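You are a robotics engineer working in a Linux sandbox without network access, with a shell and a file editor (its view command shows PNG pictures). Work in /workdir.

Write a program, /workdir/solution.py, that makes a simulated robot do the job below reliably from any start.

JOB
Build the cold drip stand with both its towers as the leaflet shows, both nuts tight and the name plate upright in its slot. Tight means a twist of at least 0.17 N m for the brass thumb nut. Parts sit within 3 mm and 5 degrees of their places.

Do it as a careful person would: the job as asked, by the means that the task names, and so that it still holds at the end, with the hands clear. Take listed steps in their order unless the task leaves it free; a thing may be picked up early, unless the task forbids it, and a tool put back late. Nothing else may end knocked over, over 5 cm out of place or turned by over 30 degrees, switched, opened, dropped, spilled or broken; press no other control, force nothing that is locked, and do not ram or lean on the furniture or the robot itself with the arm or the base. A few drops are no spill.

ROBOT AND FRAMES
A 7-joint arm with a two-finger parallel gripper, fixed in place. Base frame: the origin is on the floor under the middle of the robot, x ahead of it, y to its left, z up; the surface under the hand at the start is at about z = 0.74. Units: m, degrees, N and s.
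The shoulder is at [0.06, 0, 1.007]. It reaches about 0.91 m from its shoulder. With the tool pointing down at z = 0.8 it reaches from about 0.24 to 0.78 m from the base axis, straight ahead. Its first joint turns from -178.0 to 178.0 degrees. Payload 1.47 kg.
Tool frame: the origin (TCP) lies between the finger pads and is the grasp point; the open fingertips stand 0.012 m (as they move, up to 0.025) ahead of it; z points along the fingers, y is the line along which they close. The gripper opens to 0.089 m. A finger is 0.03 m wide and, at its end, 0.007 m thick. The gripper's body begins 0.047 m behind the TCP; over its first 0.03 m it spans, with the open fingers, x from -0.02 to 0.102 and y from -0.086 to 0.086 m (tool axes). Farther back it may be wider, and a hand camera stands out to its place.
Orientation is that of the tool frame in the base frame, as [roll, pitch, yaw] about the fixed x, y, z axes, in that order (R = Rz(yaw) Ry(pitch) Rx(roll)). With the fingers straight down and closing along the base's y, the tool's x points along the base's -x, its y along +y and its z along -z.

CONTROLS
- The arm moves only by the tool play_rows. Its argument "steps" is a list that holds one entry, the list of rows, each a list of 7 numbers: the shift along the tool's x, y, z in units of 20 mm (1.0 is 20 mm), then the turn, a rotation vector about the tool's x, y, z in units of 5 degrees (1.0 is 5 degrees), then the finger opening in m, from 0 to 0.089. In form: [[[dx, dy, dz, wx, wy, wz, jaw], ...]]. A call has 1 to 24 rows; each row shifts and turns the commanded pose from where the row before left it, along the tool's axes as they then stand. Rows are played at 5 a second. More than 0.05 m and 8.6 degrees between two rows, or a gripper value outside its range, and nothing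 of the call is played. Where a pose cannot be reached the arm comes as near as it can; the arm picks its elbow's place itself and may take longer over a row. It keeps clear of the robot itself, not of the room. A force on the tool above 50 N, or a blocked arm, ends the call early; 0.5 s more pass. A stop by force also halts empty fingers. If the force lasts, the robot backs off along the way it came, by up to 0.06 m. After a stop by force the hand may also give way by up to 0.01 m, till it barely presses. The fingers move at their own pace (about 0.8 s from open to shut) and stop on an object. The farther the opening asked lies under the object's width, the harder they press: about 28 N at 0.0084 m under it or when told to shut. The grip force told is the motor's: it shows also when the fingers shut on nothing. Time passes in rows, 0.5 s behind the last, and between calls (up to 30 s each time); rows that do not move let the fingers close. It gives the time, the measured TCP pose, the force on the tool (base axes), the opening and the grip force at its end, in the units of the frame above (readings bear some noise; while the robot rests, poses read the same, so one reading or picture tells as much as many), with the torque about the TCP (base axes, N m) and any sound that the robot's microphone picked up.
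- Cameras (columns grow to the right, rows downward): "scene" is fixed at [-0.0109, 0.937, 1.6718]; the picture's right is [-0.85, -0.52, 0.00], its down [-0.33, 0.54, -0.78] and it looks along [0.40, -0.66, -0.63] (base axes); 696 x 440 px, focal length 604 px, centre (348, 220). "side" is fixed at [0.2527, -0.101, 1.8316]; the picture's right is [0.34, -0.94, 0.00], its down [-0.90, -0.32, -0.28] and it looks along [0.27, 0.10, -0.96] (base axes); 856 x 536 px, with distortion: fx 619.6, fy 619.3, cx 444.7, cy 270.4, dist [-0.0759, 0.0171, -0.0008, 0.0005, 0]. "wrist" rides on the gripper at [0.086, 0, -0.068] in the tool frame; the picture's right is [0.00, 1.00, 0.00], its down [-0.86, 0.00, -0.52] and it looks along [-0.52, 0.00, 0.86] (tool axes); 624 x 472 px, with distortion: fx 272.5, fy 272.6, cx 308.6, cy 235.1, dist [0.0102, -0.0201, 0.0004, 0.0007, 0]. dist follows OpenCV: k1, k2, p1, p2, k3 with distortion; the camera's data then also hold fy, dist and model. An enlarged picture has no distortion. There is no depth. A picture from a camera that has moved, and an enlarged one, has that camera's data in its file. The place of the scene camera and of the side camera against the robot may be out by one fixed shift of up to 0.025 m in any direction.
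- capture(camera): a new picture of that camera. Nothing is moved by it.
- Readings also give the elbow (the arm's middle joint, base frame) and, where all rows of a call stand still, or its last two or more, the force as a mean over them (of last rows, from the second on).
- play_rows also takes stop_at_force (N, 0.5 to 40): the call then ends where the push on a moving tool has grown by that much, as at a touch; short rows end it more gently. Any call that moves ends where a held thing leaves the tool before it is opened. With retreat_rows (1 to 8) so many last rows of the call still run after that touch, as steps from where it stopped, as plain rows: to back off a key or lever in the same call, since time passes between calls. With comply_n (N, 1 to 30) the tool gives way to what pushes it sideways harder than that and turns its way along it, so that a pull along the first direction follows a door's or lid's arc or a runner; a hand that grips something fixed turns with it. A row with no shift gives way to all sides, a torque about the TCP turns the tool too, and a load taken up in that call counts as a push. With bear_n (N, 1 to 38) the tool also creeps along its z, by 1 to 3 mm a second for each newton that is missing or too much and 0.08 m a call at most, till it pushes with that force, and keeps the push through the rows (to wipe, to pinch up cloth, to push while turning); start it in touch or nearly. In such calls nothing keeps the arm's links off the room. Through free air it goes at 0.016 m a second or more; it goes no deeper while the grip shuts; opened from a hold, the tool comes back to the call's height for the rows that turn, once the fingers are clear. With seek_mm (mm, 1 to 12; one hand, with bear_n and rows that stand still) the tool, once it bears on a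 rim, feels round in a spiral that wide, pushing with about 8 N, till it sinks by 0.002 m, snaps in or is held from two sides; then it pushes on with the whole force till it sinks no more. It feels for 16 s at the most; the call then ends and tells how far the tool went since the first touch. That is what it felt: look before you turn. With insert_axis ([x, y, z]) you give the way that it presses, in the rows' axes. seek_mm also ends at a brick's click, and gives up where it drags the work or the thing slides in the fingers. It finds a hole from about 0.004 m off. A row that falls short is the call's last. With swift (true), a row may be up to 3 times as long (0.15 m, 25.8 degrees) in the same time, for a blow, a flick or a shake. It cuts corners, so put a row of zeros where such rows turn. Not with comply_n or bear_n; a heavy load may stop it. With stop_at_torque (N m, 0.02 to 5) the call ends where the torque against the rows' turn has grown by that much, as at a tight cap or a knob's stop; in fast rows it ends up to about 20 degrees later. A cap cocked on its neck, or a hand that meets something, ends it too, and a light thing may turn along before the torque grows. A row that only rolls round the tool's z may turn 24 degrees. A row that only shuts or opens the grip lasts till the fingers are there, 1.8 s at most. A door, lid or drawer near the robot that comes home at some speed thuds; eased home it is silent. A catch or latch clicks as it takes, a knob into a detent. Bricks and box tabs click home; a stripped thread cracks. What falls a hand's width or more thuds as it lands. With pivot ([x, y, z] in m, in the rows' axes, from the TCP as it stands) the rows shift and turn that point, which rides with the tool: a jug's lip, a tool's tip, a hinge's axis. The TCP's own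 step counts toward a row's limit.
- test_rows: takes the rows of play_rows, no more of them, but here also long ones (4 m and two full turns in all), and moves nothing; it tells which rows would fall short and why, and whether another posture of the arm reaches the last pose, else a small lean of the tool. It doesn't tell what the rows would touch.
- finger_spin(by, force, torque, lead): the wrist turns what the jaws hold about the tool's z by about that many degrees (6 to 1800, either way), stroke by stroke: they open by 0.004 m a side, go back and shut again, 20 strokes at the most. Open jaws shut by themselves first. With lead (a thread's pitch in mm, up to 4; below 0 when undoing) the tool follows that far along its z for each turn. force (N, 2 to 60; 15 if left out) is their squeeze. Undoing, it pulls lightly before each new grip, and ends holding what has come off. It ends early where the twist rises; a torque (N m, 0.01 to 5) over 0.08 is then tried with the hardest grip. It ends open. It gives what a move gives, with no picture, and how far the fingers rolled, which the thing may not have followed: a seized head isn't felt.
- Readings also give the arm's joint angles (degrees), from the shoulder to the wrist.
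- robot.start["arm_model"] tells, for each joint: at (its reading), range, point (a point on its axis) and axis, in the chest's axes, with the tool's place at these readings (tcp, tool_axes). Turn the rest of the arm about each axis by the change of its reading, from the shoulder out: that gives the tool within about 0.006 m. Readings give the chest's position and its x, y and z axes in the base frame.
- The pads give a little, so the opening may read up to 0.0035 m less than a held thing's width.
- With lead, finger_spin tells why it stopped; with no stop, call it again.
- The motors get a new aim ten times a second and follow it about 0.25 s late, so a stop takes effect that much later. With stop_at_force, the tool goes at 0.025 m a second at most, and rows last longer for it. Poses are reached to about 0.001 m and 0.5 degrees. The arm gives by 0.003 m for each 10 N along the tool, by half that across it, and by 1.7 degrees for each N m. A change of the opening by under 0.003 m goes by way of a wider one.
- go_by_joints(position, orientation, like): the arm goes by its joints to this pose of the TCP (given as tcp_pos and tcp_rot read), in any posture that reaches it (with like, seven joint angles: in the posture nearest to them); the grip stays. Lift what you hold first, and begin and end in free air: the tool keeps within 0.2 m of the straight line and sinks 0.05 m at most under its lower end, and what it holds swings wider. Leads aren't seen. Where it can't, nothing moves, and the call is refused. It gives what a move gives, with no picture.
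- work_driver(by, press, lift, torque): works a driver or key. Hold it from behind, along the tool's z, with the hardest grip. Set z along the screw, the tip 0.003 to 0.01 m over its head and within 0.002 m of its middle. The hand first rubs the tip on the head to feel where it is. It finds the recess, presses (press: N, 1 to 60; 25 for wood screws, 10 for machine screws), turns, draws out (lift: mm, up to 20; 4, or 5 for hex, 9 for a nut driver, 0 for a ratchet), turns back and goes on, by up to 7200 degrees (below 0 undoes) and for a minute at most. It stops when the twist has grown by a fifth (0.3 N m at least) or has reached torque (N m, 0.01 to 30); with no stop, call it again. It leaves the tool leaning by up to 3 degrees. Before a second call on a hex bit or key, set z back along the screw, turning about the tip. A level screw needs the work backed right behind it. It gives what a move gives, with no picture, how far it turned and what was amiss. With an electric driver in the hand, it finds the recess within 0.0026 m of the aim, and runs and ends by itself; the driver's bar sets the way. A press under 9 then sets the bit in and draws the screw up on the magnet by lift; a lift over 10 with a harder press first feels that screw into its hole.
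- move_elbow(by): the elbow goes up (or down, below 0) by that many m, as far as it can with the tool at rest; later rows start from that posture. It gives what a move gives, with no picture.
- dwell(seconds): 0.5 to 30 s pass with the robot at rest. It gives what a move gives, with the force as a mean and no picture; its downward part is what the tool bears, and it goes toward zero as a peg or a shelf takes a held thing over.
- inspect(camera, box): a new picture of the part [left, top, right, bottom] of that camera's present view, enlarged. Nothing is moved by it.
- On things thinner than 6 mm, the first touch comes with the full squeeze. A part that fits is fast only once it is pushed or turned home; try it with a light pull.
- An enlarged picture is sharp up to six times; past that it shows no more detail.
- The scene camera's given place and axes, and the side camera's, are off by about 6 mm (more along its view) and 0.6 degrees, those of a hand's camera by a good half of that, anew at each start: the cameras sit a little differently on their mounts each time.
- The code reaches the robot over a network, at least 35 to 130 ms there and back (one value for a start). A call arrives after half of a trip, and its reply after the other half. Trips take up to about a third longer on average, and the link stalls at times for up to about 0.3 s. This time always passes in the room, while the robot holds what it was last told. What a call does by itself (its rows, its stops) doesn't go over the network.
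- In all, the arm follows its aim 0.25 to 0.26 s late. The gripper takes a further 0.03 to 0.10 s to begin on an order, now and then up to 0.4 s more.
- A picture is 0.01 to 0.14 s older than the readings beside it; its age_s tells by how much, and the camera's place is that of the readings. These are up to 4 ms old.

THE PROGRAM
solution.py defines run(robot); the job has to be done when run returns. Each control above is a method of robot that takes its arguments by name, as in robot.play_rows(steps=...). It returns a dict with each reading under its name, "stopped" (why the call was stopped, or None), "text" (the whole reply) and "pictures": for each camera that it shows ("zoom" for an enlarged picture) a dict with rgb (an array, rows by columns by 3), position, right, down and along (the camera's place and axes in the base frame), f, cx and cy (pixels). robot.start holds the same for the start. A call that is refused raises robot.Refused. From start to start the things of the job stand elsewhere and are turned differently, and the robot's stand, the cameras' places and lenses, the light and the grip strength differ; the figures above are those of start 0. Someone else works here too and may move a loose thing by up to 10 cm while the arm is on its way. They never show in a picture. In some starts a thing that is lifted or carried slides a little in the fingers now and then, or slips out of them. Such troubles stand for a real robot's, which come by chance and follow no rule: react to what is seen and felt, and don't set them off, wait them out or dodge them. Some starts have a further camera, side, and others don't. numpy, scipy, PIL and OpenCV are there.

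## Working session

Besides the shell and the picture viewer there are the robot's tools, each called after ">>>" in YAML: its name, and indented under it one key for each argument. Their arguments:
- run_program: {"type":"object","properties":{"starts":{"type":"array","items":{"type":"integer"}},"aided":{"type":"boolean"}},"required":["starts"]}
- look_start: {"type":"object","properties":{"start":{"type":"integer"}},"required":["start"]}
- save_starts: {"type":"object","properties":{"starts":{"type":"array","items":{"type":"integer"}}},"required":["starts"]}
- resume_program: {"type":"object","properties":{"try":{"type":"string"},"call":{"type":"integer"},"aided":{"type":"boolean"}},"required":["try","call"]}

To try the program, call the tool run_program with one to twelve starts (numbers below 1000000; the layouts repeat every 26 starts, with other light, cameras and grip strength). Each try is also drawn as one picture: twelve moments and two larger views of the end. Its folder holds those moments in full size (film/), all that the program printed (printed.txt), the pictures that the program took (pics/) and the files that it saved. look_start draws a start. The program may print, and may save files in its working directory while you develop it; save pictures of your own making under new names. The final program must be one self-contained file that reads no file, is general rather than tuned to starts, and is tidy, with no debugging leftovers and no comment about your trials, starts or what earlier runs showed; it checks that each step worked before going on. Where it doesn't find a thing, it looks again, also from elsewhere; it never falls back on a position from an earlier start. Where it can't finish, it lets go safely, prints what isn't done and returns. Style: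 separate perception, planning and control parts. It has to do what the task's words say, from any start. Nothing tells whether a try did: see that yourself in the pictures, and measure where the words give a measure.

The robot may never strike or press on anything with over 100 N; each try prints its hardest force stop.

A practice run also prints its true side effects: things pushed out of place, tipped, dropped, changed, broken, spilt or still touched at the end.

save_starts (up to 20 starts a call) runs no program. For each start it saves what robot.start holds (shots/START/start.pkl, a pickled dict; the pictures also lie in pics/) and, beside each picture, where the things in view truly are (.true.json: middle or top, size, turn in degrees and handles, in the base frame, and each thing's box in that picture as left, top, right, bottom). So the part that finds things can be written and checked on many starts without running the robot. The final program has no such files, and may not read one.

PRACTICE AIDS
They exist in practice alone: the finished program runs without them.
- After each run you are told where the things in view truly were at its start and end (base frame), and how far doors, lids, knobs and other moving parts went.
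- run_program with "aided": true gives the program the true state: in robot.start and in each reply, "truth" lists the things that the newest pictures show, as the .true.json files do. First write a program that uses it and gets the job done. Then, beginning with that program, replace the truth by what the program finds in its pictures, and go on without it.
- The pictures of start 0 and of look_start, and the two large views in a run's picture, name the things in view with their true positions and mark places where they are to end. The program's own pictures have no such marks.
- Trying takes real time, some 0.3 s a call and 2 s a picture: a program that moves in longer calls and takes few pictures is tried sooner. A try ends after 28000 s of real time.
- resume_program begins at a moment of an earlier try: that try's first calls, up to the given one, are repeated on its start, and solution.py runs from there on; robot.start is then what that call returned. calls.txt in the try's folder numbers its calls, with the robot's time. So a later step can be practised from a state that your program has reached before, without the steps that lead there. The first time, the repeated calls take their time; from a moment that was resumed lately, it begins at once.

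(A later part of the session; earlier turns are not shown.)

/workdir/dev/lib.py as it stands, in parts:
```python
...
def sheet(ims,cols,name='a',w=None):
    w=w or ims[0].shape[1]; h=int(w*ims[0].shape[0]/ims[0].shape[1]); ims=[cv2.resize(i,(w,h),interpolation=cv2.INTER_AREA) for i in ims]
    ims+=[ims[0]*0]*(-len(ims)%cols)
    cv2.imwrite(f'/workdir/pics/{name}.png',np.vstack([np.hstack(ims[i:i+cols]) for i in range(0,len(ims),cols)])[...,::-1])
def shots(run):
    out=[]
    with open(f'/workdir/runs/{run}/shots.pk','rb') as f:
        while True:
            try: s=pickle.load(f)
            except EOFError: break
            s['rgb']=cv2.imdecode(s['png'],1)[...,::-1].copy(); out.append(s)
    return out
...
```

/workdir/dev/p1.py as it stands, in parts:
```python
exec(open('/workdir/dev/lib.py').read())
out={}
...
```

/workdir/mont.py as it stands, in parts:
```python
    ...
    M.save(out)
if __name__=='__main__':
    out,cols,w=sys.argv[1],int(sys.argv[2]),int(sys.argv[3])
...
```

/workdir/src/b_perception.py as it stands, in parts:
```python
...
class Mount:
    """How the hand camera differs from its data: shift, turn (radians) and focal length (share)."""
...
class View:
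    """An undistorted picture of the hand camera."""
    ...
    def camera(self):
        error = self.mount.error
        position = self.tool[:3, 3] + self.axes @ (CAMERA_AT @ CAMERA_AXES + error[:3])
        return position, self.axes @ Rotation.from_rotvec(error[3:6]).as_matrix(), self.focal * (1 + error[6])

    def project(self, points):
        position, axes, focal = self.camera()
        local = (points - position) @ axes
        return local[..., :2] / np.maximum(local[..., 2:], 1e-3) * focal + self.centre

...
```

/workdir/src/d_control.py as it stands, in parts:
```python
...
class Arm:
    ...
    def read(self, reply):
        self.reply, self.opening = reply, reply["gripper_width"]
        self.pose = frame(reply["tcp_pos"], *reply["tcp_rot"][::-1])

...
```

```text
truly, at the start (base frame, m): amber carafe middle [0.177, 0.581, 0.777], turned 135.0 degrees; wooden column middle [0.116, 0.449, 0.788], turned -6.0 degrees; clear brew glass middle [0.38, 0.704, 0.774], turned 147.0 degrees; steel filter basket middle [0.167, 0.313, 0.762], turned 88.0 degrees; white spreader disc middle [0.041, 0.602, 0.748], turned -143.0 degrees; black drip valve middle [0.272, 0.476, 0.754], turned 8.0 degrees; blue water tank middle [0.227, 0.72, 0.769], turned -83.0 degrees; wooden tank lid middle [0.329, 0.557, 0.752], turned 30.0 degrees; amber carafe middle [0.662, 0.268, 0.777], turned -126.0 degrees; wooden column middle [0.566, 0.397, 0.788], turned -50.0 degrees; clear brew glass middle [0.766, 0.05, 0.774], turned 144.0 degrees; steel filter basket middle [0.488, 0.109, 0.762], turned -73.0 degrees; white spreader disc middle [0.6, -0.005, 0.748], turned -93.0 degrees; black drip valve middle [0.433, 0.04, 0.754], turned -37.0 degrees; blue water tank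 middle [0.648, 0.142, 0.769], turned 147.0 degrees; wooden tank lid middle [0.834, 0.289, 0.752], turned -147.0 degrees
truly, at the end (base frame, m): amber carafe middle [0.487, 0.313, 0.801], turned -74.0 degrees; wooden column middle [0.534, 0.268, 0.812], turned -34.0 degrees; clear brew glass middle [0.452, 0.584, 0.777], turned 139.0 degrees; steel filter basket middle [0.167, 0.313, 0.762], turned 88.0 degrees; white spreader disc middle [0.041, 0.602, 0.748], turned -143.0 degrees; black drip valve middle [0.272, 0.476, 0.754], turned 8.0 degrees; blue water tank middle [0.227, 0.72, 0.769], turned -83.0 degrees; wooden tank lid middle [0.329, 0.557, 0.752], turned 30.0 degrees; amber carafe middle [0.427, 0.374, 0.801], turned 81.0 degrees; wooden column middle [0.381, 0.421, 0.812], turned -50.0 degrees; clear brew glass middle [0.425, 0.374, 0.886], turned -86.0 degrees; steel filter basket middle [0.488, 0.109, 0.762], turned -73.0 degrees; white spreader disc middle [0.6, -0.005, 0.748], turned -93.0 degrees; black drip valve middle [0.433, 0.04, 0.754], turned -37.0 degrees; blue water tank middle [0.648, 0.142, 0.769], turned 147.0 degrees; wooden tank lid middle [0.834, 0.289, 0.752], turned -147.0 degrees
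n1 [486.2 312.9 979.3] err [ 0.3  0.9 -0.6] F [0.0, 0.4, 0.8] w 88.9/0 J3 19 J7 -87  
   _play2      t1044 n24 [448.7 562.2 939.9] err [ 0.3  1.2 -0.1] F [-0.6, -0.5, -0.4] w 88.9/0 J3 -2 J7 82  
   _play2      t1045 n2 [444.4 572.  940.5] err [0.3 0.3 0.5] F [-0.5, -0.6, -0.1] w 88.9/0 J3 -3 J7 89  
   shot 168
   _play2      t1048 n13 [443.5 572.7 940.3] err [-0.6  1.   0.3] F [-0.6, 0.7, -0.2] w 88.9/0 J3 11 J7 3  
   shot 169
   _play2      t1052 n13 [443.1 572.4 940.6] err [-1.   0.7  0.6] F [0.0, -0.5, 0.2] w 88.9/0 J3 23 J7 -84  
   shot 170
    patches brew glass [([0.44600000977516174, 0.5759999752044678], 0.22)]
    lying brew glass [472.6 606.5 774.8] bottom -2.2 hue 0.3 0.53/10 0.23/178 0.18/87 0.14/93 0.12/89 0.12/90 -3.03/93
stock 11 missing []
== step 9 brew glass t 1051.8 cpu 137
Looking again: the brew glass can't be reached.
!! mishap m9 t 1051.8
Stopped: the brew glass can't be reached.
   _play2      t1060 n1 [443.1 572.3 940.6] err [-0.9  0.5  0.5] F [-0.3, 0.2, -0.9] w 88.9/0 J3 23 J7 -84  
   _play2      t1063 n12 [443.5 570.9 975.4] err [ -0.4  -1.  -14.8] F [0.2, 0.2, 0.6] w 88.9/0 J3 20 J7 -87  
   _play2      t1067 n20 [ 306.2  216.3 1120.3] err [-2.3 -0.8  0.3] F [0.3, -0.1, 0.2] w 88.9/0 J3 15 J7 -8  
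Not done: brew glass, filter basket, filter basket, spreader disc, spreader disc, drip valve, drip valve, water tank, water tank, tank lid, tank lid
============================================================================================================================================================================================================================================================================================================================================================================================================================================================================================================================================================================================================================================================================================================================================================================================================================================================================================================================================================================================================================================================================================================================================

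start 21: the program ran to its end; ended at 1621 s after 857 calls; force stops 0; side effects: none; picture: runs/025_start21/film.png
truly, at the start (base frame, m): amber carafe middle [0.449, 0.532, 0.777], turned 151.0 degrees; wooden column middle [0.275, 0.55, 0.788], turned -105.0 degrees; clear brew glass middle [0.307, 0.632, 0.774], turned 106.0 degrees; steel filter basket middle [0.064, 0.678, 0.762], turned -145.0 degrees; white spreader disc middle [0.171, 0.802, 0.748], turned 101.0 degrees; black drip valve middle [-0.026, 0.645, 0.754], turned -145.0 degrees; blue water tank middle [0.162, 0.661, 0.769], turned -128.0 degrees; wooden tank lid middle [0.094, 0.535, 0.752], turned -166.0 degrees; amber carafe middle [0.392, 0.161, 0.777], turned 68.0 degrees; wooden column middle [0.532, 0.424, 0.788], turned 27.0 degrees; clear brew glass middle [0.584, 0.04, 0.774], turned -62.0 degrees; steel filter basket middle [0.521, -0.011, 0.762], turned -138.0 degrees; white spreader disc middle [0.744, 0.148, 0.748], turned -134.0 degrees; black drip valve middle [0.563, 0.279, 0.754], turned -13.0 degrees; blue water tank middle [0.535, 0.145, 0.769], turned -66.0 degrees; wooden tank lid middle [0.664, 0.183, 0.752], turned -27.0 degrees
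truly, at the end (base frame, m): amber carafe middle [0.357, 0.446, 0.801], turned -34.0 degrees; wooden column middle [0.31, 0.491, 0.812], turned -115.0 degrees; clear brew glass middle [0.362, 0.537, 0.777], turned 160.0 degrees; steel filter basket middle [0.064, 0.678, 0.762], turned -145.0 degrees; white spreader disc middle [0.171, 0.802, 0.748], turned 101.0 degrees; black drip valve middle [-0.026, 0.645, 0.754], turned -145.0 degrees; blue water tank middle [0.162, 0.66, 0.769], turned -129.0 degrees; wooden tank lid middle [0.094, 0.535, 0.752], turned -166.0 degrees; amber carafe middle [0.418, 0.385, 0.801], turned -78.0 degrees; wooden column middle [0.463, 0.339, 0.812], turned 46.0 degrees; clear brew glass middle [0.355, 0.445, 0.886], turned 6.0 degrees; steel filter basket middle [0.521, -0.011, 0.762], turned -138.0 degrees; white spreader disc middle [0.744, 0.148, 0.748], turned -134.0 degrees; black drip valve middle [0.563, 0.279, 0.754], turned -13.0 degrees; blue water tank middle [0.535, 0.145, 0.769], turned -66.0 degrees; wooden tank lid middle [0.664, 0.183, 0.752], turned -27.0 degrees
7 [0.  0.  0.4] pitch 0.0
   _play2      t1609 n2 [355.9 444.4 941. ] err [ 0.5  0.6 -1.1] F [-0.3, 0.3, -1.0] w 55.7/21 J3 22 J7 -74  
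   _play2      t1609 n1 [355.1 443.9 941.2] err [-0.3  0.1  0.6] F [-0.5, -0.3, -1.5] w 55.7/21 J3 22 J7 -74  
   _play2      t1612 n7 [355.7 444.3 910.3] err [0.6 0.4 5.2] F [-0.4, -0.6, -0.3] w 55.7/21 J3 22 J7 -74 stopped in row 7: the force on the tool changed by as much as was aske 
    short 0.2 [0.5 0.4]
    centred [0.5 0.4 0.2]
   _play2      t1613 n1 [355.7 444.3 910.2] err [ 0.   0.  -0.1] F [-1.3, -0.5, 0.3] w 67.7/0 J3 22 J7 -74  
   _play2      t1614 n5 [355.  444.2 958.3] err [-0.7 -0.1 -0.8] F [-0.8, -0.6, 0.0] w 67.7/0 J3 23 J7 -74  
   shot 272
    seat brew glass [-0.1  0.4] free [-0.4  0.4  0. ] tilt 0.2 scores 0.88 0.87
== step 9 brew glass t 1614.1 cpu 276
Looking again: no brew glass was found.
!! mishap m11 t 1614.1
Stopped: no brew glass was found.
   _play2      t1615 n1 [355.2 444.2 958.6] err [-0.2 -0.  -0.2] F [-0.4, 0.8, 0.5] w 80.0/0 J3 23 J7 -74  
   _play2      t1618 n11 [ 355.5  444.3 1009.5] err [0.2 0.1 0.8] F [-0.3, 0.3, 0.2] w 80.0/0 J3 23 J7 -75  
   _play2      t1621 n12 [ 266.2  259.1 1119.9] err [ 0.5  1.  -0.1] F [0.1, -1.0, -0.3] w 80.0/0 J3 18 J7 -10  
Not done: brew glass, filter basket, filter basket, spreader disc, spreader disc, drip valve, drip valve, water tank, water tank, tank lid, tank lid
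============================================================================================================================================================================================================================================================================================================================================================================================================================================================================================================================================================================================================================================================================================================================================================================================================================================================================================================================================================================================================================================================================================================================================

start 22: the program ran to its end; ended at 1270 s after 690 calls; force stops 0; side effects: none; picture: runs/025_start22/film.png
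truly, at the start (base frame, m): amber carafe middle [0.434, 0.547, 0.777], turned -34.0 degrees; wooden column middle [0.589, 0.392, 0.788], turned 116.0 degrees; clear brew glass middle [0.285, 0.395, 0.774], turned 71.0 degrees; steel filter basket middle [0.548, 0.483, 0.762], turned -84.0 degrees; white spreader disc middle [0.469, 0.402, 0.748], turned -3.0 degrees; black drip valve middle [0.613, 0.668, 0.754], turned 46.0 degrees; blue water tank middle [0.336, 0.489, 0.769], turned -60.0 degrees; wooden tank lid middle [0.356, 0.664, 0.752], turned 53.0 degrees; amber carafe middle [0.626, 0.101, 0.777], turned 126.0 degrees; wooden column middle [0.388, -0.141, 0.788], turned 97.0 degrees; clear brew glass middle [0.765, -0.088, 0.774], turned 34.0 degrees; steel filter basket middle [0.314, -0.087, 0.762], turned -79.0 degrees; white spreader disc middle [0.644, -0.272, 0.748], turned -154.0 degrees; black drip valve middle [0.58, -0.035, 0.754], turned -18.0 degrees; blue water tank middle [0.498, -0.301, 0.769], turned 85.0 degrees; wooden tank lid middle [0.46, -0.044, 0.752], turned 114.0 degrees
truly, at the end (base frame, m): amber carafe middle [0.517, 0.128, 0.801], turned 116.0 degrees; wooden column middle [0.516, 0.278, 0.812], turned 96.0 degrees; clear brew glass middle [0.517, 0.213, 0.886], turned 19.0 degrees; steel filter basket middle [0.548, 0.483, 0.762], turned -84.0 degrees; white spreader disc middle [0.469, 0.402, 0.748], turned -3.0 degrees; black drip valve middle [0.613, 0.668, 0.754], turned 46.0 degrees; blue water tank middle [0.336, 0.489, 0.769], turned -60.0 degrees; wooden tank lid middle [0.356, 0.664, 0.752], turned 53.0 degrees; amber carafe middle [0.517, 0.213, 0.801], turned -75.0 degrees; wooden column middle [0.517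, 0.063, 0.812], turned 158.0 degrees; clear brew glass middle [0.662, -0.008, 0.771], turned 71.0 degrees; steel filter basket middle [0.314, -0.087, 0.762], turned -79.0 degrees; white spreader disc middle [0.644, -0.272, 0.748], turned -154.0 degrees; black drip valve middle [0.58, -0.035, 0.754], turned -18.0 degrees; blue water tank middle [0.498, -0.301, 0.769], turned 85.0 degrees; wooden tank lid middle [0.46, -0.044, 0.752], turned 114.0 degrees
-0.1  0.6 -0.2] F [0.5, 0.7, -1.3] w 89.0/0 J3 -41 J7 15  
   shot 190
   _play2      t1252 n9 [ 250.1 -349.6 1140.5] err [1.  2.9 0.5] F [0.1, 0.1, 0.5] w 89.0/0 J3 -36 J7 11  
    straighten [-16.2, -18.1, -36.1, 102.6, -10.8, 92.2, 10.6] [-57.8, -14.0, -3.0, 103.1, -0.9, 90.8, 1.3] 1253.3
   _play2      t1256 n13 [ 235.2 -326.8  940. ] err [-0.2  0.6  0. ] F [-0.4, -0.1, -0.5] w 89.0/0 J3 -16 J7 -85  
   shot 191
    patches brew glass [([0.23000000417232513, -0.35499998927116394], 0.15)]
    lying brew glass [ 208.1 -313.4  773.6] bottom -1.0 hue 2.4 0.02/2 0.00/179 -0.03/91 -0.05/89 -0.07/91 -0.09/89 -0.11/91
    lying brew glass [ 216.3 -325.6  772.6] bottom -2.4 hue 2.2 -0.08/3 -0.10/92 -0.11/179 -0.12/88 -0.12/90 -0.14/87 -0.14/89
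stock 10 missing ['brew glass']
== step 9 brew glass t 1256.5 cpu 142
Looking again: no brew glass was found.
!! mishap m8 t 1256.5
Stopped: no brew glass was found.
   _play2      t1262 n1 [ 235.2 -326.9  940. ] err [ 0.1  0.1 -0. ] F [0.7, -0.6, -0.1] w 89.0/0 J3 -16 J7 -85  
   _play2      t1264 n12 [ 235.3 -326.7  990.1] err [0.1 0.3 0.1] F [0.2, 0.3, -0.4] w 89.0/0 J3 -13 J7 -85  
   _play2      t1270 n23 [ 372.7  102.8 1117.9] err [-0.5 -1.2 -2.1] F [0.8, 0.0, -0.6] w 89.0/0 J3 28 J7 -17  
Not done: brew glass, filter basket, filter basket, spreader disc, spreader disc, drip valve, drip valve, water tank, water tank, tank lid, tank lid
============================================================================================================================================================================================================================================================================================================================================================================================================================================================================================================================================================================================================================================================================================================================================================================================================================================================================================================================================================================================================================================================================================================================================

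start 23: the program ran to its end; ended at 1642 s after 933 calls; force stops 0; side effects: none; picture: runs/025_start23/film.png
truly, at the start (base frame, m): amber carafe middle [0.092, 0.736, 0.777], turned 142.0 degrees; wooden column middle [0.504, 0.493, 0.788], turned 114.0 degrees; clear brew glass middle [0.036, 0.444, 0.774], turned -95.0 degrees; steel filter basket middle [-0.002, 0.555, 0.762], turned 13.0 degrees; white spreader disc middle [0.223, 0.483, 0.748], turned -129.0 degrees; black drip valve middle [0.281, 0.194, 0.754], turned 154.0 degrees; blue water tank middle [0.1, 0.61, 0.769], turned -20.0 degrees; wooden tank lid middle [0.349, 0.624, 0.752], turned -144.0 degrees; amber carafe middle [0.689, 0.051, 0.777], turned -144.0 degrees; wooden column middle [0.481, 0.124, 0.788], turned 94.0 degrees; clear brew glass middle [0.769, 0.229, 0.774], turned -89.0 degrees; steel filter basket middle [0.546, 0.17, 0.762], turned -70.0 degrees; white spreader disc middle [0.641, 0.317, 0.748], turned -94.0 degrees; black drip valve middle [0.663, 0.2, 0.754], turned 156.0 degrees; blue water tank middle [0.452, 0.043, 0.769], turned 165.0 degrees; wooden tank lid middle [0.551, -0.021, 0.752], turned 63.0 degrees
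truly, at the end (base frame, m): amber carafe middle [0.452, 0.35, 0.801], turned 93.0 degrees; wooden column middle [0.498, 0.303, 0.812], turned 157.0 degrees; clear brew glass middle [0.391, 0.409, 0.886], turned -145.0 degrees; steel filter basket middle [0.452, 0.348, 0.906], turned -53.0 degrees; white spreader disc middle [0.391, 0.409, 0.916], turned -159.0 degrees; black drip valve middle [0.39, 0.408, 0.935], turned 155.0 degrees; blue water tank middle [0.39, 0.408, 0.971], turned -59.0 degrees; wooden tank lid middle [0.39, 0.408, 1.005], turned -165.0 degrees; amber carafe middle [0.392, 0.409, 0.801], turned -104.0 degrees; wooden column middle [0.346, 0.456, 0.812], turned 112.0 degrees; clear brew glass middle [0.451, 0.348, 0.886], turned -57.0 degrees; steel filter basket middle [0.391, 0.408, 0.906], turned -50.0 degrees; white spreader disc middle [0.452, 0.348, 0.916], turned -76.0 degrees; black drip valve middle [0.451, 0.347, 0.935], turned -170.0 degrees; blue water tank middle [0.451, 0.348, 0.971], turned -155.0 degrees; wooden tank lid middle [0.451, 0.348, 1.005], turned 114.0 degrees
3] F [-0.2, -0.3, -2.2] w 16.0/22 J3 21 J7 -91  
   _play2      t1628 n1 [ 451.6  348.5 1047.2] err [0.8 0.5 0.9] F [-0.4, -0.7, 0.5] w 16.0/22 J3 21 J7 -91  
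   _play2      t1629 n1 [ 451.   347.4 1045.2] err [ 0.2 -0.6  0.4] F [-0.4, 0.0, -0.3] w 16.0/22 J3 21 J7 -91  
   _play2      t1630 n1 [ 450.8  348.5 1043.1] err [ 0.   0.5 -0.2] F [0.0, -0.1, -0.6] w 16.0/22 J3 21 J7 -90  
   _play2      t1631 n1 [ 450.2  347.5 1041.2] err [-0.6 -0.5 -0.6] F [-0.3, 0.1, 0.8] w 16.0/22 J3 21 J7 -91  
   _play2      t1632 n3 [ 450.7  347.9 1031.5] err [0.5 0.4 4.7] F [0.4, 1.4, 0.5] w 16.0/21 J3 21 J7 -91 stopped in row 3: the force on the tool changed by as much as was aske 
    short -0.3 [-0.2  0.2]
    centred [-0.2  0.6 -0.3]
   _play2      t1633 n1 [ 450.7  347.9 1031.4] err [ 0.   0.  -0.1] F [-0.4, -0.4, 0.0] w 27.6/0 J3 21 J7 -91  
   _play2      t1634 n4 [ 450.3  347.7 1061.9] err [-0.4 -0.2 -0. ] F [0.6, 0.5, -2.3] w 27.6/0 J3 21 J7 -91  
   shot 251
    seat tank lid [-0.7  0.1] free [-0.8  0.1  0.1] tilt 0.2 scores 0.92 0.92
   _play2      t1636 n1 [ 450.4  347.6 1061.9] err [-0.1 -0.2 -0. ] F [0.1, 0.4, -0.2] w 39.8/0 J3 21 J7 -91  
   _play2      t1638 n12 [ 450.1  348.3 1110.9] err [-0.4  0.6 -1. ] F [-0.2, -0.1, 0.2] w 39.8/0 J3 21 J7 -91  
   _play2      t1642 n14 [ 287.7  237.1 1118.3] err [-0.3 -1.4 -1.7] F [0.9, 0.8, 0.6] w 39.8/0 J3 21 J7 -11  
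The stand is built.
============================================================================================================================================================================================================================================================================================================================================================================================================================================================================================================================================================================================================================================================================================================================================================================================================================================================================================================================================================================================================================================================================================================================================

start 25: the program ran to its end; ended at 1738 s after 1005 calls; force stops 0; side effects: none; picture: runs/025_start25/film.png
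truly, at the start (base frame, m): amber carafe middle [0.621, 0.221, 0.777], turned 154.0 degrees; wooden column middle [0.575, 0.304, 0.788], turned -136.0 degrees; clear brew glass middle [0.415, 0.428, 0.774], turned -41.0 degrees; steel filter basket middle [0.318, 0.487, 0.762], turned 135.0 degrees; white spreader disc middle [0.505, 0.549, 0.748], turned -147.0 degrees; black drip valve middle [0.662, 0.372, 0.754], turned -159.0 degrees; blue water tank middle [0.408, 0.334, 0.769], turned 171.0 degrees; wooden tank lid middle [0.557, 0.42, 0.752], turned -92.0 degrees; amber carafe middle [0.317, -0.153, 0.777], turned 70.0 degrees; wooden column middle [0.675, -0.259, 0.788], turned -13.0 degrees; clear brew glass middle [0.645, -0.081, 0.774], turned 152.0 degrees; steel filter basket middle [0.346, -0.291, 0.762], turned 168.0 degrees; white spreader disc middle [0.421, -0.178, 0.748], turned 6.0 degrees; black drip valve middle [0.349, -0.059, 0.754], turned 41.0 degrees; blue water tank middle [0.502, -0.236, 0.769], turned -72.0 degrees; wooden tank lid middle [0.602, -0.267, 0.752], turned 131.0 degrees
truly, at the end (base frame, m): amber carafe middle [0.517, 0.113, 0.801], turned -27.0 degrees; wooden column middle [0.517, 0.178, 0.812], turned -159.0 degrees; clear brew glass middle [0.517, 0.114, 0.886], turned -91.0 degrees; steel filter basket middle [0.517, 0.113, 0.906], turned 76.0 degrees; white spreader disc middle [0.518, 0.028, 0.916], turned 170.0 degrees; black drip valve middle [0.518, 0.026, 0.935], turned 180.0 degrees; blue water tank middle [0.517, 0.114, 0.971], turned 131.0 degrees; wooden tank lid middle [0.517, 0.113, 1.005], turned -132.0 degrees; amber carafe middle [0.517, 0.027, 0.801], turned -74.0 degrees; wooden column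 middle [0.517, -0.038, 0.812], turned 10.0 degrees; clear brew glass middle [0.517, 0.028, 0.886], turned 128.0 degrees; steel filter basket middle [0.518, 0.027, 0.906], turned -131.0 degrees; white spreader disc middle [0.518, 0.112, 0.916], turned 11.0 degrees; black drip valve middle [0.517, 0.113, 0.935], turned 44.0 degrees; blue water tank middle [0.517, 0.027, 0.971], turned 66.0 degrees; wooden tank lid middle [0.517, 0.027, 1.005], turned 171.0 degrees
 F [-0.7, 0.3, -0.3] w 15.6/28 J3 12 J7 -87  
   _play2      t1725 n1 [ 517.6   27.2 1048.5] err [ 0.4 -0.3 -0.1] F [0.1, 0.3, 0.9] w 15.6/28 J3 12 J7 -88  
   _play2      t1726 n1 [ 517.1   27.9 1047.4] err [-0.1  0.4  0.3] F [0.3, 0.3, -0.7] w 15.6/27 J3 12 J7 -88  
   _play2      t1726 n1 [ 517.3   27.1 1045.1] err [ 0.1 -0.4 -0.5] F [0.4, -0.5, 0.1] w 15.6/28 J3 12 J7 -87  
   _play2      t1728 n3 [ 518.1   27.2 1032.2] err [0.8 0.1 4.6] F [-0.2, -0.4, 0.7] w 15.6/28 J3 12 J7 -87 stopped in row 3: the force on the tool changed by as much as was aske 
    short -0.4 [ 1.1 -0.3]
   _play2      t1729 n1 [ 516.8   27.3 1032.5] err [-0.1 -0.2  0.3] F [0.0, 0.5, -0.4] w 15.6/28 J3 12 J7 -87  
    centred [-0.1 -0.2 -0.1]
   _play2      t1730 n1 [ 516.8   27.3 1032.5] err [-0.  -0.1  0.1] F [-0.1, 0.0, -0.2] w 27.5/0 J3 12 J7 -87  
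   _play2      t1731 n3 [ 516.4   27.3 1061.8] err [-0.4 -0.  -0.1] F [0.1, 0.1, -0.8] w 27.5/0 J3 12 J7 -87  
   shot 260
    seat tank lid [ 0.2 -0.4] free [ 0.  -0.4  0.1] tilt 0.2 scores 0.91 0.91
   _play2      t1732 n1 [ 516.5   27.3 1061.8] err [-0.2 -0.  -0.1] F [-0.6, 0.0, -0.1] w 39.5/0 J3 12 J7 -87  
   _play2      t1735 n12 [ 515.8   27.5 1111.9] err [-0.8  0.2  0.1] F [-0.3, -1.1, -0.2] w 39.5/0 J3 11 J7 -87  
   _play2      t1738 n13 [ 387.5   44.3 1117.5] err [ 0.6 -1.  -2.5] F [0.4, 0.1, -0.3] w 39.5/0 J3 16 J7 -9  
The stand is built.
============================================================================================================================================================================================================================================================================================================================================================================================================================================================================================================================================================================================================================================================================================================================================================================================================================================================================================================================================================================================================================================================================================================================================
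```

```bash
cd /workdir; cp solution_v4.py solution.py
for s in 12 13 14 16 17 18 19 20 21 22 23 25; do echo "--- $s"; grep "^DROP\|^Looking\|^  move .*tilt [1-9]" runs/025_start$s/printed.txt | sed 's/Looking again: /   L: /; s/ slipped out of the fingers.//' | grep -v "^   L: the [a-z ]*$" | cut -c1-110; done
```

```text
--- 12
DROP thumb nut [368. 564. 780.] height 32 t 85 
DROP name plate [196. 504. 873.] height 116 t 199 
  move name plate [165. 518. 773.] tilt 180 [   0.53   78.48 -141.68  -28.     -0.  ] -> [ 0.41  2.93 91.86 67
   L: the fingers didn't get hold of the name plate.
DROP column [-40. 536. 904.] height 116 t 458 
  move column [ -6. 635. 754.] tilt 90 [  0.56 101.37 140.23 -28.    -0.  ] -> [ 0.58 95.14 91.88 62.   -0.  ]
   L: the thumb nut isn't where it was.
   L: the thumb nut isn't where it was.
   L: the thumb nut isn't where it was.
DROP brew glass [251. 485. 948.] height 174 t 912 
DROP brew glass [161. 363. 862.] height 88 t 992 
DROP brew glass [138. 336. 862.] height 88 t 1073 
  move brew glass [148. 368. 768.] tilt 90 [  0.42  77.43   6.61 -28.    -0.  ] -> [  0.41  78.38 -92.23  62. 
--- 13
DROP carafe [421. 624. 894.] height 116 t 139 
  move carafe [397. 647. 768.] tilt 90 [  0.74  66.62  63.71 -14.08 -20.65] -> [  0.57  87.38 -91.16  65.    -
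DROP carafe [812. 120. 894.] height 116 t 337 
  move carafe [776. 162. 768.] tilt 90 [ 0.76 16.07 58.47 30.   -0.  ] -> [  0.56   1.73 -88.71  30.    -0.  ]
DROP carafe [760. 166. 884.] height 116 t 448 
  move carafe [648. 255. 768.] tilt 90 [  0.66  19.33 -59.87  28.02 -22.8 ] -> [  0.56   1.73 -88.71  30.    -
  move carafe [612.  66. 768.] tilt 90 [  0.56   1.09 -88.29 -28.    -0.  ] -> [ 0.56  1.36 91.66 62.   -0.  ]
DROP column [308. 416. 904.] height 116 t 660 
  move column [297. 415. 754.] tilt 90 [   0.41   51.66 -131.1   -28.     -0.  ] -> [  0.39  72.33 -92.79  62.
DROP shelf [440. 273. 915.] height 169 t 844 
--- 14
DROP thumb nut [464. 310. 780.] height 32 t 72 
DROP carafe [377. 260. 894.] height 116 t 204 
  move carafe [361. 266. 768.] tilt 90 [  0.36  46.98 136.38 -28.    -0.  ] -> [  0.58  22.39 -91.59  62.    -
DROP carafe [324. 264. 887.] height 119 t 342 
  move carafe [368. 273. 768.] tilt 90 [  0.37  46.74 138.29 -28.    -0.  ] -> [  0.58  22.39 -91.59  62.    -
DROP thumb nut [467.  12. 917.] height 169 t 596 
DROP thumb nut [468. -84. 836.] height 88 t 680 
DROP thumb nut [467. -83. 846.] height 98 t 775 
   L: the thumb nut isn't where it was.
   L: the thumb nut isn't where it was.
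--- 16
DROP thumb nut [534. 268. 917.] height 169 t 277 
   L: no thumb nut was found.
--- 17
DROP name plate [ 606. -449.  873.] height 116 t 85 
  move name plate [ 611. -454.  773.] tilt 180 [  0.71 -39.44 -18.86  15.    -0.  ] -> [  0.62 -19.84  90.03  
  move name plate [ 642. -210.  773.] tilt 180 [  0.62 -19.89 -27.4  -15.    -0.  ] -> [  0.54   4.3  -91.21  
   L: the fingers didn't get hold of the name plate.
DROP carafe [ 765. -324.  894.] height 116 t 335 
   L: the carafe can't be reached.
   L: the carafe can't be reached.
   L: the carafe can't be reached.
   L: the carafe can't be reached.
--- 18
DROP column [ 463. -424.  897.] height 109 t 270 
  move column [ 413. -418.  754.] tilt 90 [   0.51  -54.18 -126.92  -28.     -0.  ] -> [  0.4  -31.07 -92.72  
DROP thumb nut [438. 109. 836.] height 88 t 604 
DROP brew glass [ 321. -596.  852.] height 78 t 740 
DROP spreader disc [ 517. -286.  958.] height 210 t 894 
DROP drip valve [475. -26. 833.] height 78 t 1113 
DROP drip valve [ 362. -568.  833.] height 78 t 1215 
DROP water tank [ 547. -254. 1001.] height 231 t 1405 
  move water tank [ 686. -221.  768.] tilt 90 [  0.63 -20.36  19.1   15.    -0.  ] -> [  0.62 -16.69 -90.47  1
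   L: the fingers met something beside the water tank.
  move water tank [ 686. -220.  768.] tilt 90 [  0.63 -20.35  19.25  15.    -0.  ] -> [  0.62 -16.69 -90.47  1
   L: the fingers met something beside the water tank.
  move water tank [ 686. -221.  768.] tilt 90 [  0.63 -20.37  18.89  15.    -0.  ] -> [  0.62 -16.69 -90.47  1
  move water tank [ 639. -210.  768.] tilt 90 [  0.61 -14.81  77.4  -26.18 -22.4 ] -> [  0.59 -12.46 -91.58  6
--- 19
DROP shelf [438. 341. 915.] height 169 t 240 
DROP thumb nut [181. 403. 836.] height 88 t 407 
DROP spreader disc [372. 444. 929.] height 180 t 628 
--- 20
DROP carafe [661. 268. 894.] height 116 t 128 
DROP shelf [457. 344. 905.] height 159 t 323 
DROP thumb nut [404. 586. 836.] height 88 t 438 
DROP brew glass [436. 559. 862.] height 88 t 564 
   L: the brew glass can't be reached.
   L: the brew glass can't be reached.
   L: the brew glass can't be reached.
   L: the brew glass can't be reached.
   L: the brew glass can't be reached.
--- 21
DROP name plate [221. 532. 873.] height 116 t 84 
DROP water tank [162. 661. 825.] height 56 t 179 
DROP name plate [219. 530. 873.] height 116 t 266 
DROP column [136. 463. 904.] height 116 t 355 
DROP carafe [449. 532. 894.] height 116 t 487 
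DROP carafe [445. 527. 828.] height 50 t 569 
DROP brew glass [350. 485. 948.] height 174 t 1010 
DROP brew glass [584.  40. 822.] height 48 t 1292 
   L: no brew glass was found.
--- 22
DROP carafe [605. 127. 894.] height 116 t 103 
DROP column [ 387. -141.  876.] height 88 t 270 
  move column [ 385. -140.  836.] tilt 180 [  0.36 -23.24   5.84 -28.    -0.  ] -> [  0.37 -28.17  92.82  52. 
  move column [ 370. -203.  754.] tilt 90 [  0.37 -18.61  83.24 -28.    -0.  ] -> [  0.37 -28.31  92.95  62.  
DROP column [ 396. -161.  848.] height 94 t 387 
  move column [ 386. -186.  754.] tilt 90 [  0.37 -21.73  88.2  -28.    -0.  ] -> [  0.38 -26.94  92.84  62.  
DROP column [ 406. -142.  846.] height 91 t 501 
  move column [ 387. -188.  754.] tilt 90 [  0.37 -21.88  90.24 -28.    -0.  ] -> [  0.38 -26.94  92.84  62.  
DROP column [ 412. -157.  876.] height 88 t 634 
DROP brew glass [346. 367. 862.] height 88 t 821 
DROP brew glass [661.  13. 892.] height 118 t 940 
   L: no brew glass was found.
--- 23
DROP carafe [ -0. 670. 894.] height 116 t 134 
DROP column [481. 491. 904.] height 116 t 234 
  move column [529. 369. 754.] tilt 90 [ 0.66 43.65 40.21 15.   -0.  ] -> [ 0.6  70.59 86.15 15.   -0.  ]
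  move column [339. 527. 754.] tilt 90 [  0.59  67.1   89.65 -28.    -0.  ] -> [ 0.62 70.07 91.77 62.   -0.  ]
DROP column [280. 560. 864.] height 90 t 375 
  move column [225. 665. 754.] tilt 90 [  0.69  71.7  -85.5  -28.    -0.  ] -> [ 0.62 70.07 91.77 62.   -0.  ]
DROP shelf [357. 285. 855.] height 109 t 542 
DROP shelf [369. 305. 885.] height 139 t 645 
DROP thumb nut [557. 411. 836.] height 88 t 944 
DROP brew glass [724. 120. 852.] height 78 t 1099 
  move brew glass [739. 119. 768.] tilt 90 [  0.69   4.53 -86.48 -28.    -0.  ] -> [  0.62   9.48 -91.5   62. 
DROP filter basket [ -2. 555. 840.] height 78 t 1273 
  move filter basket [  4. 536. 763.] tilt 83 [ 0.5  96.37 -5.29 -0.   -0.  ] -> [  0.52  97.06 -91.98   0.   
--- 25
DROP name plate [462.  70. 843.] height 86 t 71 
  move name plate [361.  68. 745.] tilt 90 [  0.33  12.5   -3.37 -15.    -0.  ] -> [  0.41  57.16 -92.33  65. 
   L: the name plate isn't where it was.
  move name plate [397.  11. 745.] tilt 90 [  0.36   2.35   6.43 -15.    -0.  ] -> [  0.41  57.18 -92.35  65. 
DROP name plate [407. 220. 873.] height 116 t 306 
  move name plate [396. 250. 745.] tilt 90 [  0.43  33.57 123.2   15.    -0.  ] -> [  0.4   34.57 -91.54  15. 
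  move name plate [406. 205. 745.] tilt 90 [  0.4   33.77  88.98 -15.    -0.  ] -> [  0.41  57.15 -92.32  65. 
DROP carafe [614. 210. 894.] height 116 t 493 
DROP column [ 675. -261.  876.] height 88 t 657 
DROP brew glass [415. 428. 822.] height 48 t 933 
  move brew glass [627. -81. 768.] tilt 90 [  0.53  -7.68  -6.71 -15.    -0.  ] -> [  0.59 -10.62 -90.86 -15. 
DROP brew glass [ 624. -107.  846.] height 78 t 1089 
  move water tank [ 547. -200.  768.] tilt 90 [  0.56 -23.2  -12.66 -28.    -0.  ] -> [  0.51 -22.16  91.82  6
```

```bash
cd /workdir; cat > dev/q4.py <<'E'
exec(open('/workdir/dev/lib.py').read())
def pv(s):
    v=View.__new__(View); v.tool=s['tool']; v.mount=Mount(s['mount']); v.axes=np.stack([s['right'],s['down'],s['along']],1); v.focal=s['f']; v.centre=np.array([s['cx'],s['cy']]); return v
def crops(run,p,n=3,half=.07,lo=0,hi=None):
    S=shots(run); c=[]
    for i,s in list(enumerate(S))[lo:hi]:
        v=pv(s); u=v.project(np.array(p)); h,w=s['rgb'].shape[:2]; sc=v.focal/np.linalg.norm(v.camera()[0]-p)
        if 30<u[0]<w-30 and 30<u[1]<h*.8: c.append((sc+i*.5,i,u,sc))
    out=[]
    for _,i,u,sc in sorted(c,key=lambda x:-x[0])[:n]:
        im=cv2.resize(cv2.getRectSubPix(S[i]['rgb'],(int(2*half*sc),)*2,tuple(map(float,u))),(300,300),interpolation=cv2.INTER_CUBIC); cv2.putText(im,'%s #%d'%(run[9:],i),(4,16),0,.5,(255,255,0)); out.append(im)
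    return out+[np.zeros((300,300,3),np.uint8)]*(n-len(out))
def last_truth(run,name):
    for s in shots(run)[::-1]:
        t=[(x['centre'],x['tilt']) for x in s['truth'] or [] if name in x['name']]
        if len(t)==2: return t
if __name__=='__main__':
    ims=[]
    for run,p,lo in (('025_start20',(.452,.584,.777),150),('025_start21',(.362,.537,.777),200),('025_start22',(.662,-.008,.771),140)):
        print(run,last_truth(run,'glass')); ims+=crops(run,p,4,lo=lo)
    sheet(ims,4)
E
python3 dev/q4.py; grep -n "found brew\|lying brew\|patches brew\|^stock\|^DROP" runs/025_start21/printed.txt | sed -n '/DROP brew/,$p' | cut -c1-190 | head -30;  grep -n "found brew\|lying brew\|patches brew\|^stock\|^DROP" runs/025_start22/printed.txt | sed -n '/DROP brew glass .661/,$p' | cut -c1-190 | head -14
```

```text
025_start20 [([0.452, 0.584, 0.777], 44), ([0.425, 0.374, 0.886], 0)]
025_start21 [([0.362, 0.537, 0.777], 108), ([0.355, 0.445, 0.886], 0)]
025_start22 [([0.517, 0.213, 0.886], 0), ([0.662, -0.008, 0.771], 65)]
843:DROP brew glass [350. 485. 948.] height 174 t 1010 
889:    found brew glass [586.  40.] 0.65 True
899:    patches brew glass [([0.37299999594688416, 0.5410000085830688], 0.39), ([0.04100000113248825, 0.9369999766349792], 0.15), ([0.3930000066757202, 0.15700000524520874], 0.14), ([0.45500
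907:    patches brew glass [([0.3700000047683716, 0.5410000085830688], 0.43)]
908:    lying brew glass [366.2 538.9 769.5] bottom -2.1 hue 0.5 0.39/96 0.36/94 0.29/2 0.28/91 0.21/178 0.17/89 0.14/89
917:    patches brew glass [([-0.017000000923871994, 0.8740000128746033], 0.18)]
918:    lying brew glass [ 36.4 907.1 767.9] bottom -0.7 hue 1.0 0.03/91 0.03/91 0.02/90 -3.16/88 -3.18/91 -3.18/91 -3.19/0
919:    lying brew glass [-25.2 902.  768.4] bottom 0.2 hue 2.2 0.03/89 -0.03/179 -0.07/89 -0.08/91 -0.08/93 -0.08/92 -0.11/2
920:stock 11 missing ['brew glass']
948:    patches brew glass [([0.37299999594688416, 0.5389999747276306], 0.44), ([0.057999998331069946, 0.953000009059906], 0.2), ([0.9679999947547913, 0.3970000147819519], 0.16), ([-0.162000
956:    patches brew glass [([0.3700000047683716, 0.5400000214576721], 0.44)]
957:    lying brew glass [366.3 539.3 768.6] bottom -2.5 hue 0.5 0.34/95 0.31/1 0.29/91 0.28/94 0.27/178 0.26/90 0.19/89
968:    patches brew glass [([-0.004999999888241291, 0.8830000162124634], 0.13)]
969:    lying brew glass [ 37.8 925.7 768.1] bottom -0.3 hue 9.0 -3.17/89 -3.18/87 -3.19/180 -3.20/90 -3.20/89 -3.20/0 -3.20/88
970:    lying brew glass [-28.9 911.5 773.8] bottom -1.5 hue 2.2 -0.02/177 -0.11/3 -0.11/87 -0.12/91 -0.12/90 -0.13/92 -0.17/91
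971:stock 11 missing ['brew glass']
999:    patches brew glass [([0.3720000088214874, 0.5379999876022339], 0.45), ([0.05700000002980232, 0.9539999961853027], 0.18), ([0.9679999947547913, 0.3970000147819519], 0.16), ([0.4149999
1007:    patches brew glass [([0.3709999918937683, 0.5410000085830688], 0.44)]
1008:    lying brew glass [367.  540.  768.5] bottom -1.6 hue 0.5 0.36/94 0.30/92 0.27/0 0.24/177 0.24/91 0.22/95 0.17/92
1017:    patches brew glass [([-0.006000000052154064, 0.8830000162124634], 0.11)]
1018:    lying brew glass [ 32.9 924.8 768.1] bottom -0.6 hue 9.0 -3.17/87 -3.17/89 -3.18/89 -3.18/88 -3.19/90 -3.20/180 -3.20/0
1019:    lying brew glass [-29.5 910.3 773.8] bottom -2.4 hue 2.2 -0.03/175 -0.11/93 -0.11/89 -0.12/1 -0.12/91 -0.13/93 -0.14/95
1020:stock 11 missing ['brew glass']
1029:DROP brew glass [584.  40. 822.] height 48 t 1292 
1076:    found brew glass [585.  40.] 0.67 False
1087:    patches brew glass [([0.5870000123977661, 0.03999999910593033], 0.27)]
1088:    lying brew glass [583.4  40.1 772.1] bottom -2.2 hue 0.2 0.70/1 0.29/177 0.16/91 0.15/91 0.13/91 0.13/90 0.13/90
1098:    patches brew glass [([0.3720000088214874, 0.5419999957084656], 0.4), ([0.03099999949336052, 0.9290000200271606], 0.15), ([0.39399999380111694, 0.15399999916553497], 0.15), ([-0.0509
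1108:    patches brew glass [([0.3709999918937683, 0.5400000214576721], 0.44)]
1109:    lying brew glass [365.  541.  770.2] bottom -0.0 hue 0.4 0.36/94 0.33/94 0.29/2 0.29/91 0.21/178 0.19/95 0.17/89
760:DROP brew glass [661.  13. 892.] height 118 t 940 
820:    patches brew glass [([0.6570000052452087, -0.010999999940395355], 0.49), ([0.23499999940395355, -0.3190000057220459], 0.34), ([0.2370000034570694, -0.06400000303983688], 0.34), ([0.2
829:    patches brew glass [([0.6600000262260437, -0.009999999776482582], 0.45)]
830:    lying brew glass [648.7 -38.5 775.4] bottom 1.2 hue 0.6 0.15/1 0.14/178 0.10/90 0.10/89 0.09/88 0.07/87 0.06/91
841:    patches brew glass [([0.23000000417232513, -0.3449999988079071], 0.15)]
842:    lying brew glass [ 204.5 -302.5  773.9] bottom -0.7 hue 2.4 0.01/179 -0.01/1 -0.05/90 -0.09/91 -0.10/90 -0.10/91 -0.10/89
843:    lying brew glass [ 212.6 -315.5  773.4] bottom -1.6 hue 2.3 -0.06/3 -0.11/178 -0.11/89 -0.13/87 -0.13/89 -0.13/89 -0.14/89
844:stock 10 missing ['brew glass']
877:    patches brew glass [([0.656000018119812, -0.010999999940395355], 0.53), ([0.23499999940395355, -0.3269999921321869], 0.35), ([0.23600000143051147, -0.08500000089406967], 0.35), ([0.2
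888:    patches brew glass [([0.6600000262260437, -0.009999999776482582], 0.46)]
889:    lying brew glass [649.4 -38.5 775.3] bottom 0.9 hue 0.6 0.17/1 0.15/178 0.12/91 0.12/96 0.10/88 0.09/88 0.07/91
898:    patches brew glass [([0.23000000417232513, -0.35499998927116394], 0.15)]
899:    lying brew glass [ 204.9 -308.9  774.3] bottom -0.7 hue 2.4 0.01/178 0.00/2 -0.06/91 -0.06/91 -0.09/90 -0.09/89 -0.11/91
900:    lying brew glass [ 213.2 -325.5  774.5] bottom -0.7 hue 2.3 -0.05/4 -0.09/91 -0.12/92 -0.12/178 -0.13/90 -0.13/91 -0.13/90
```

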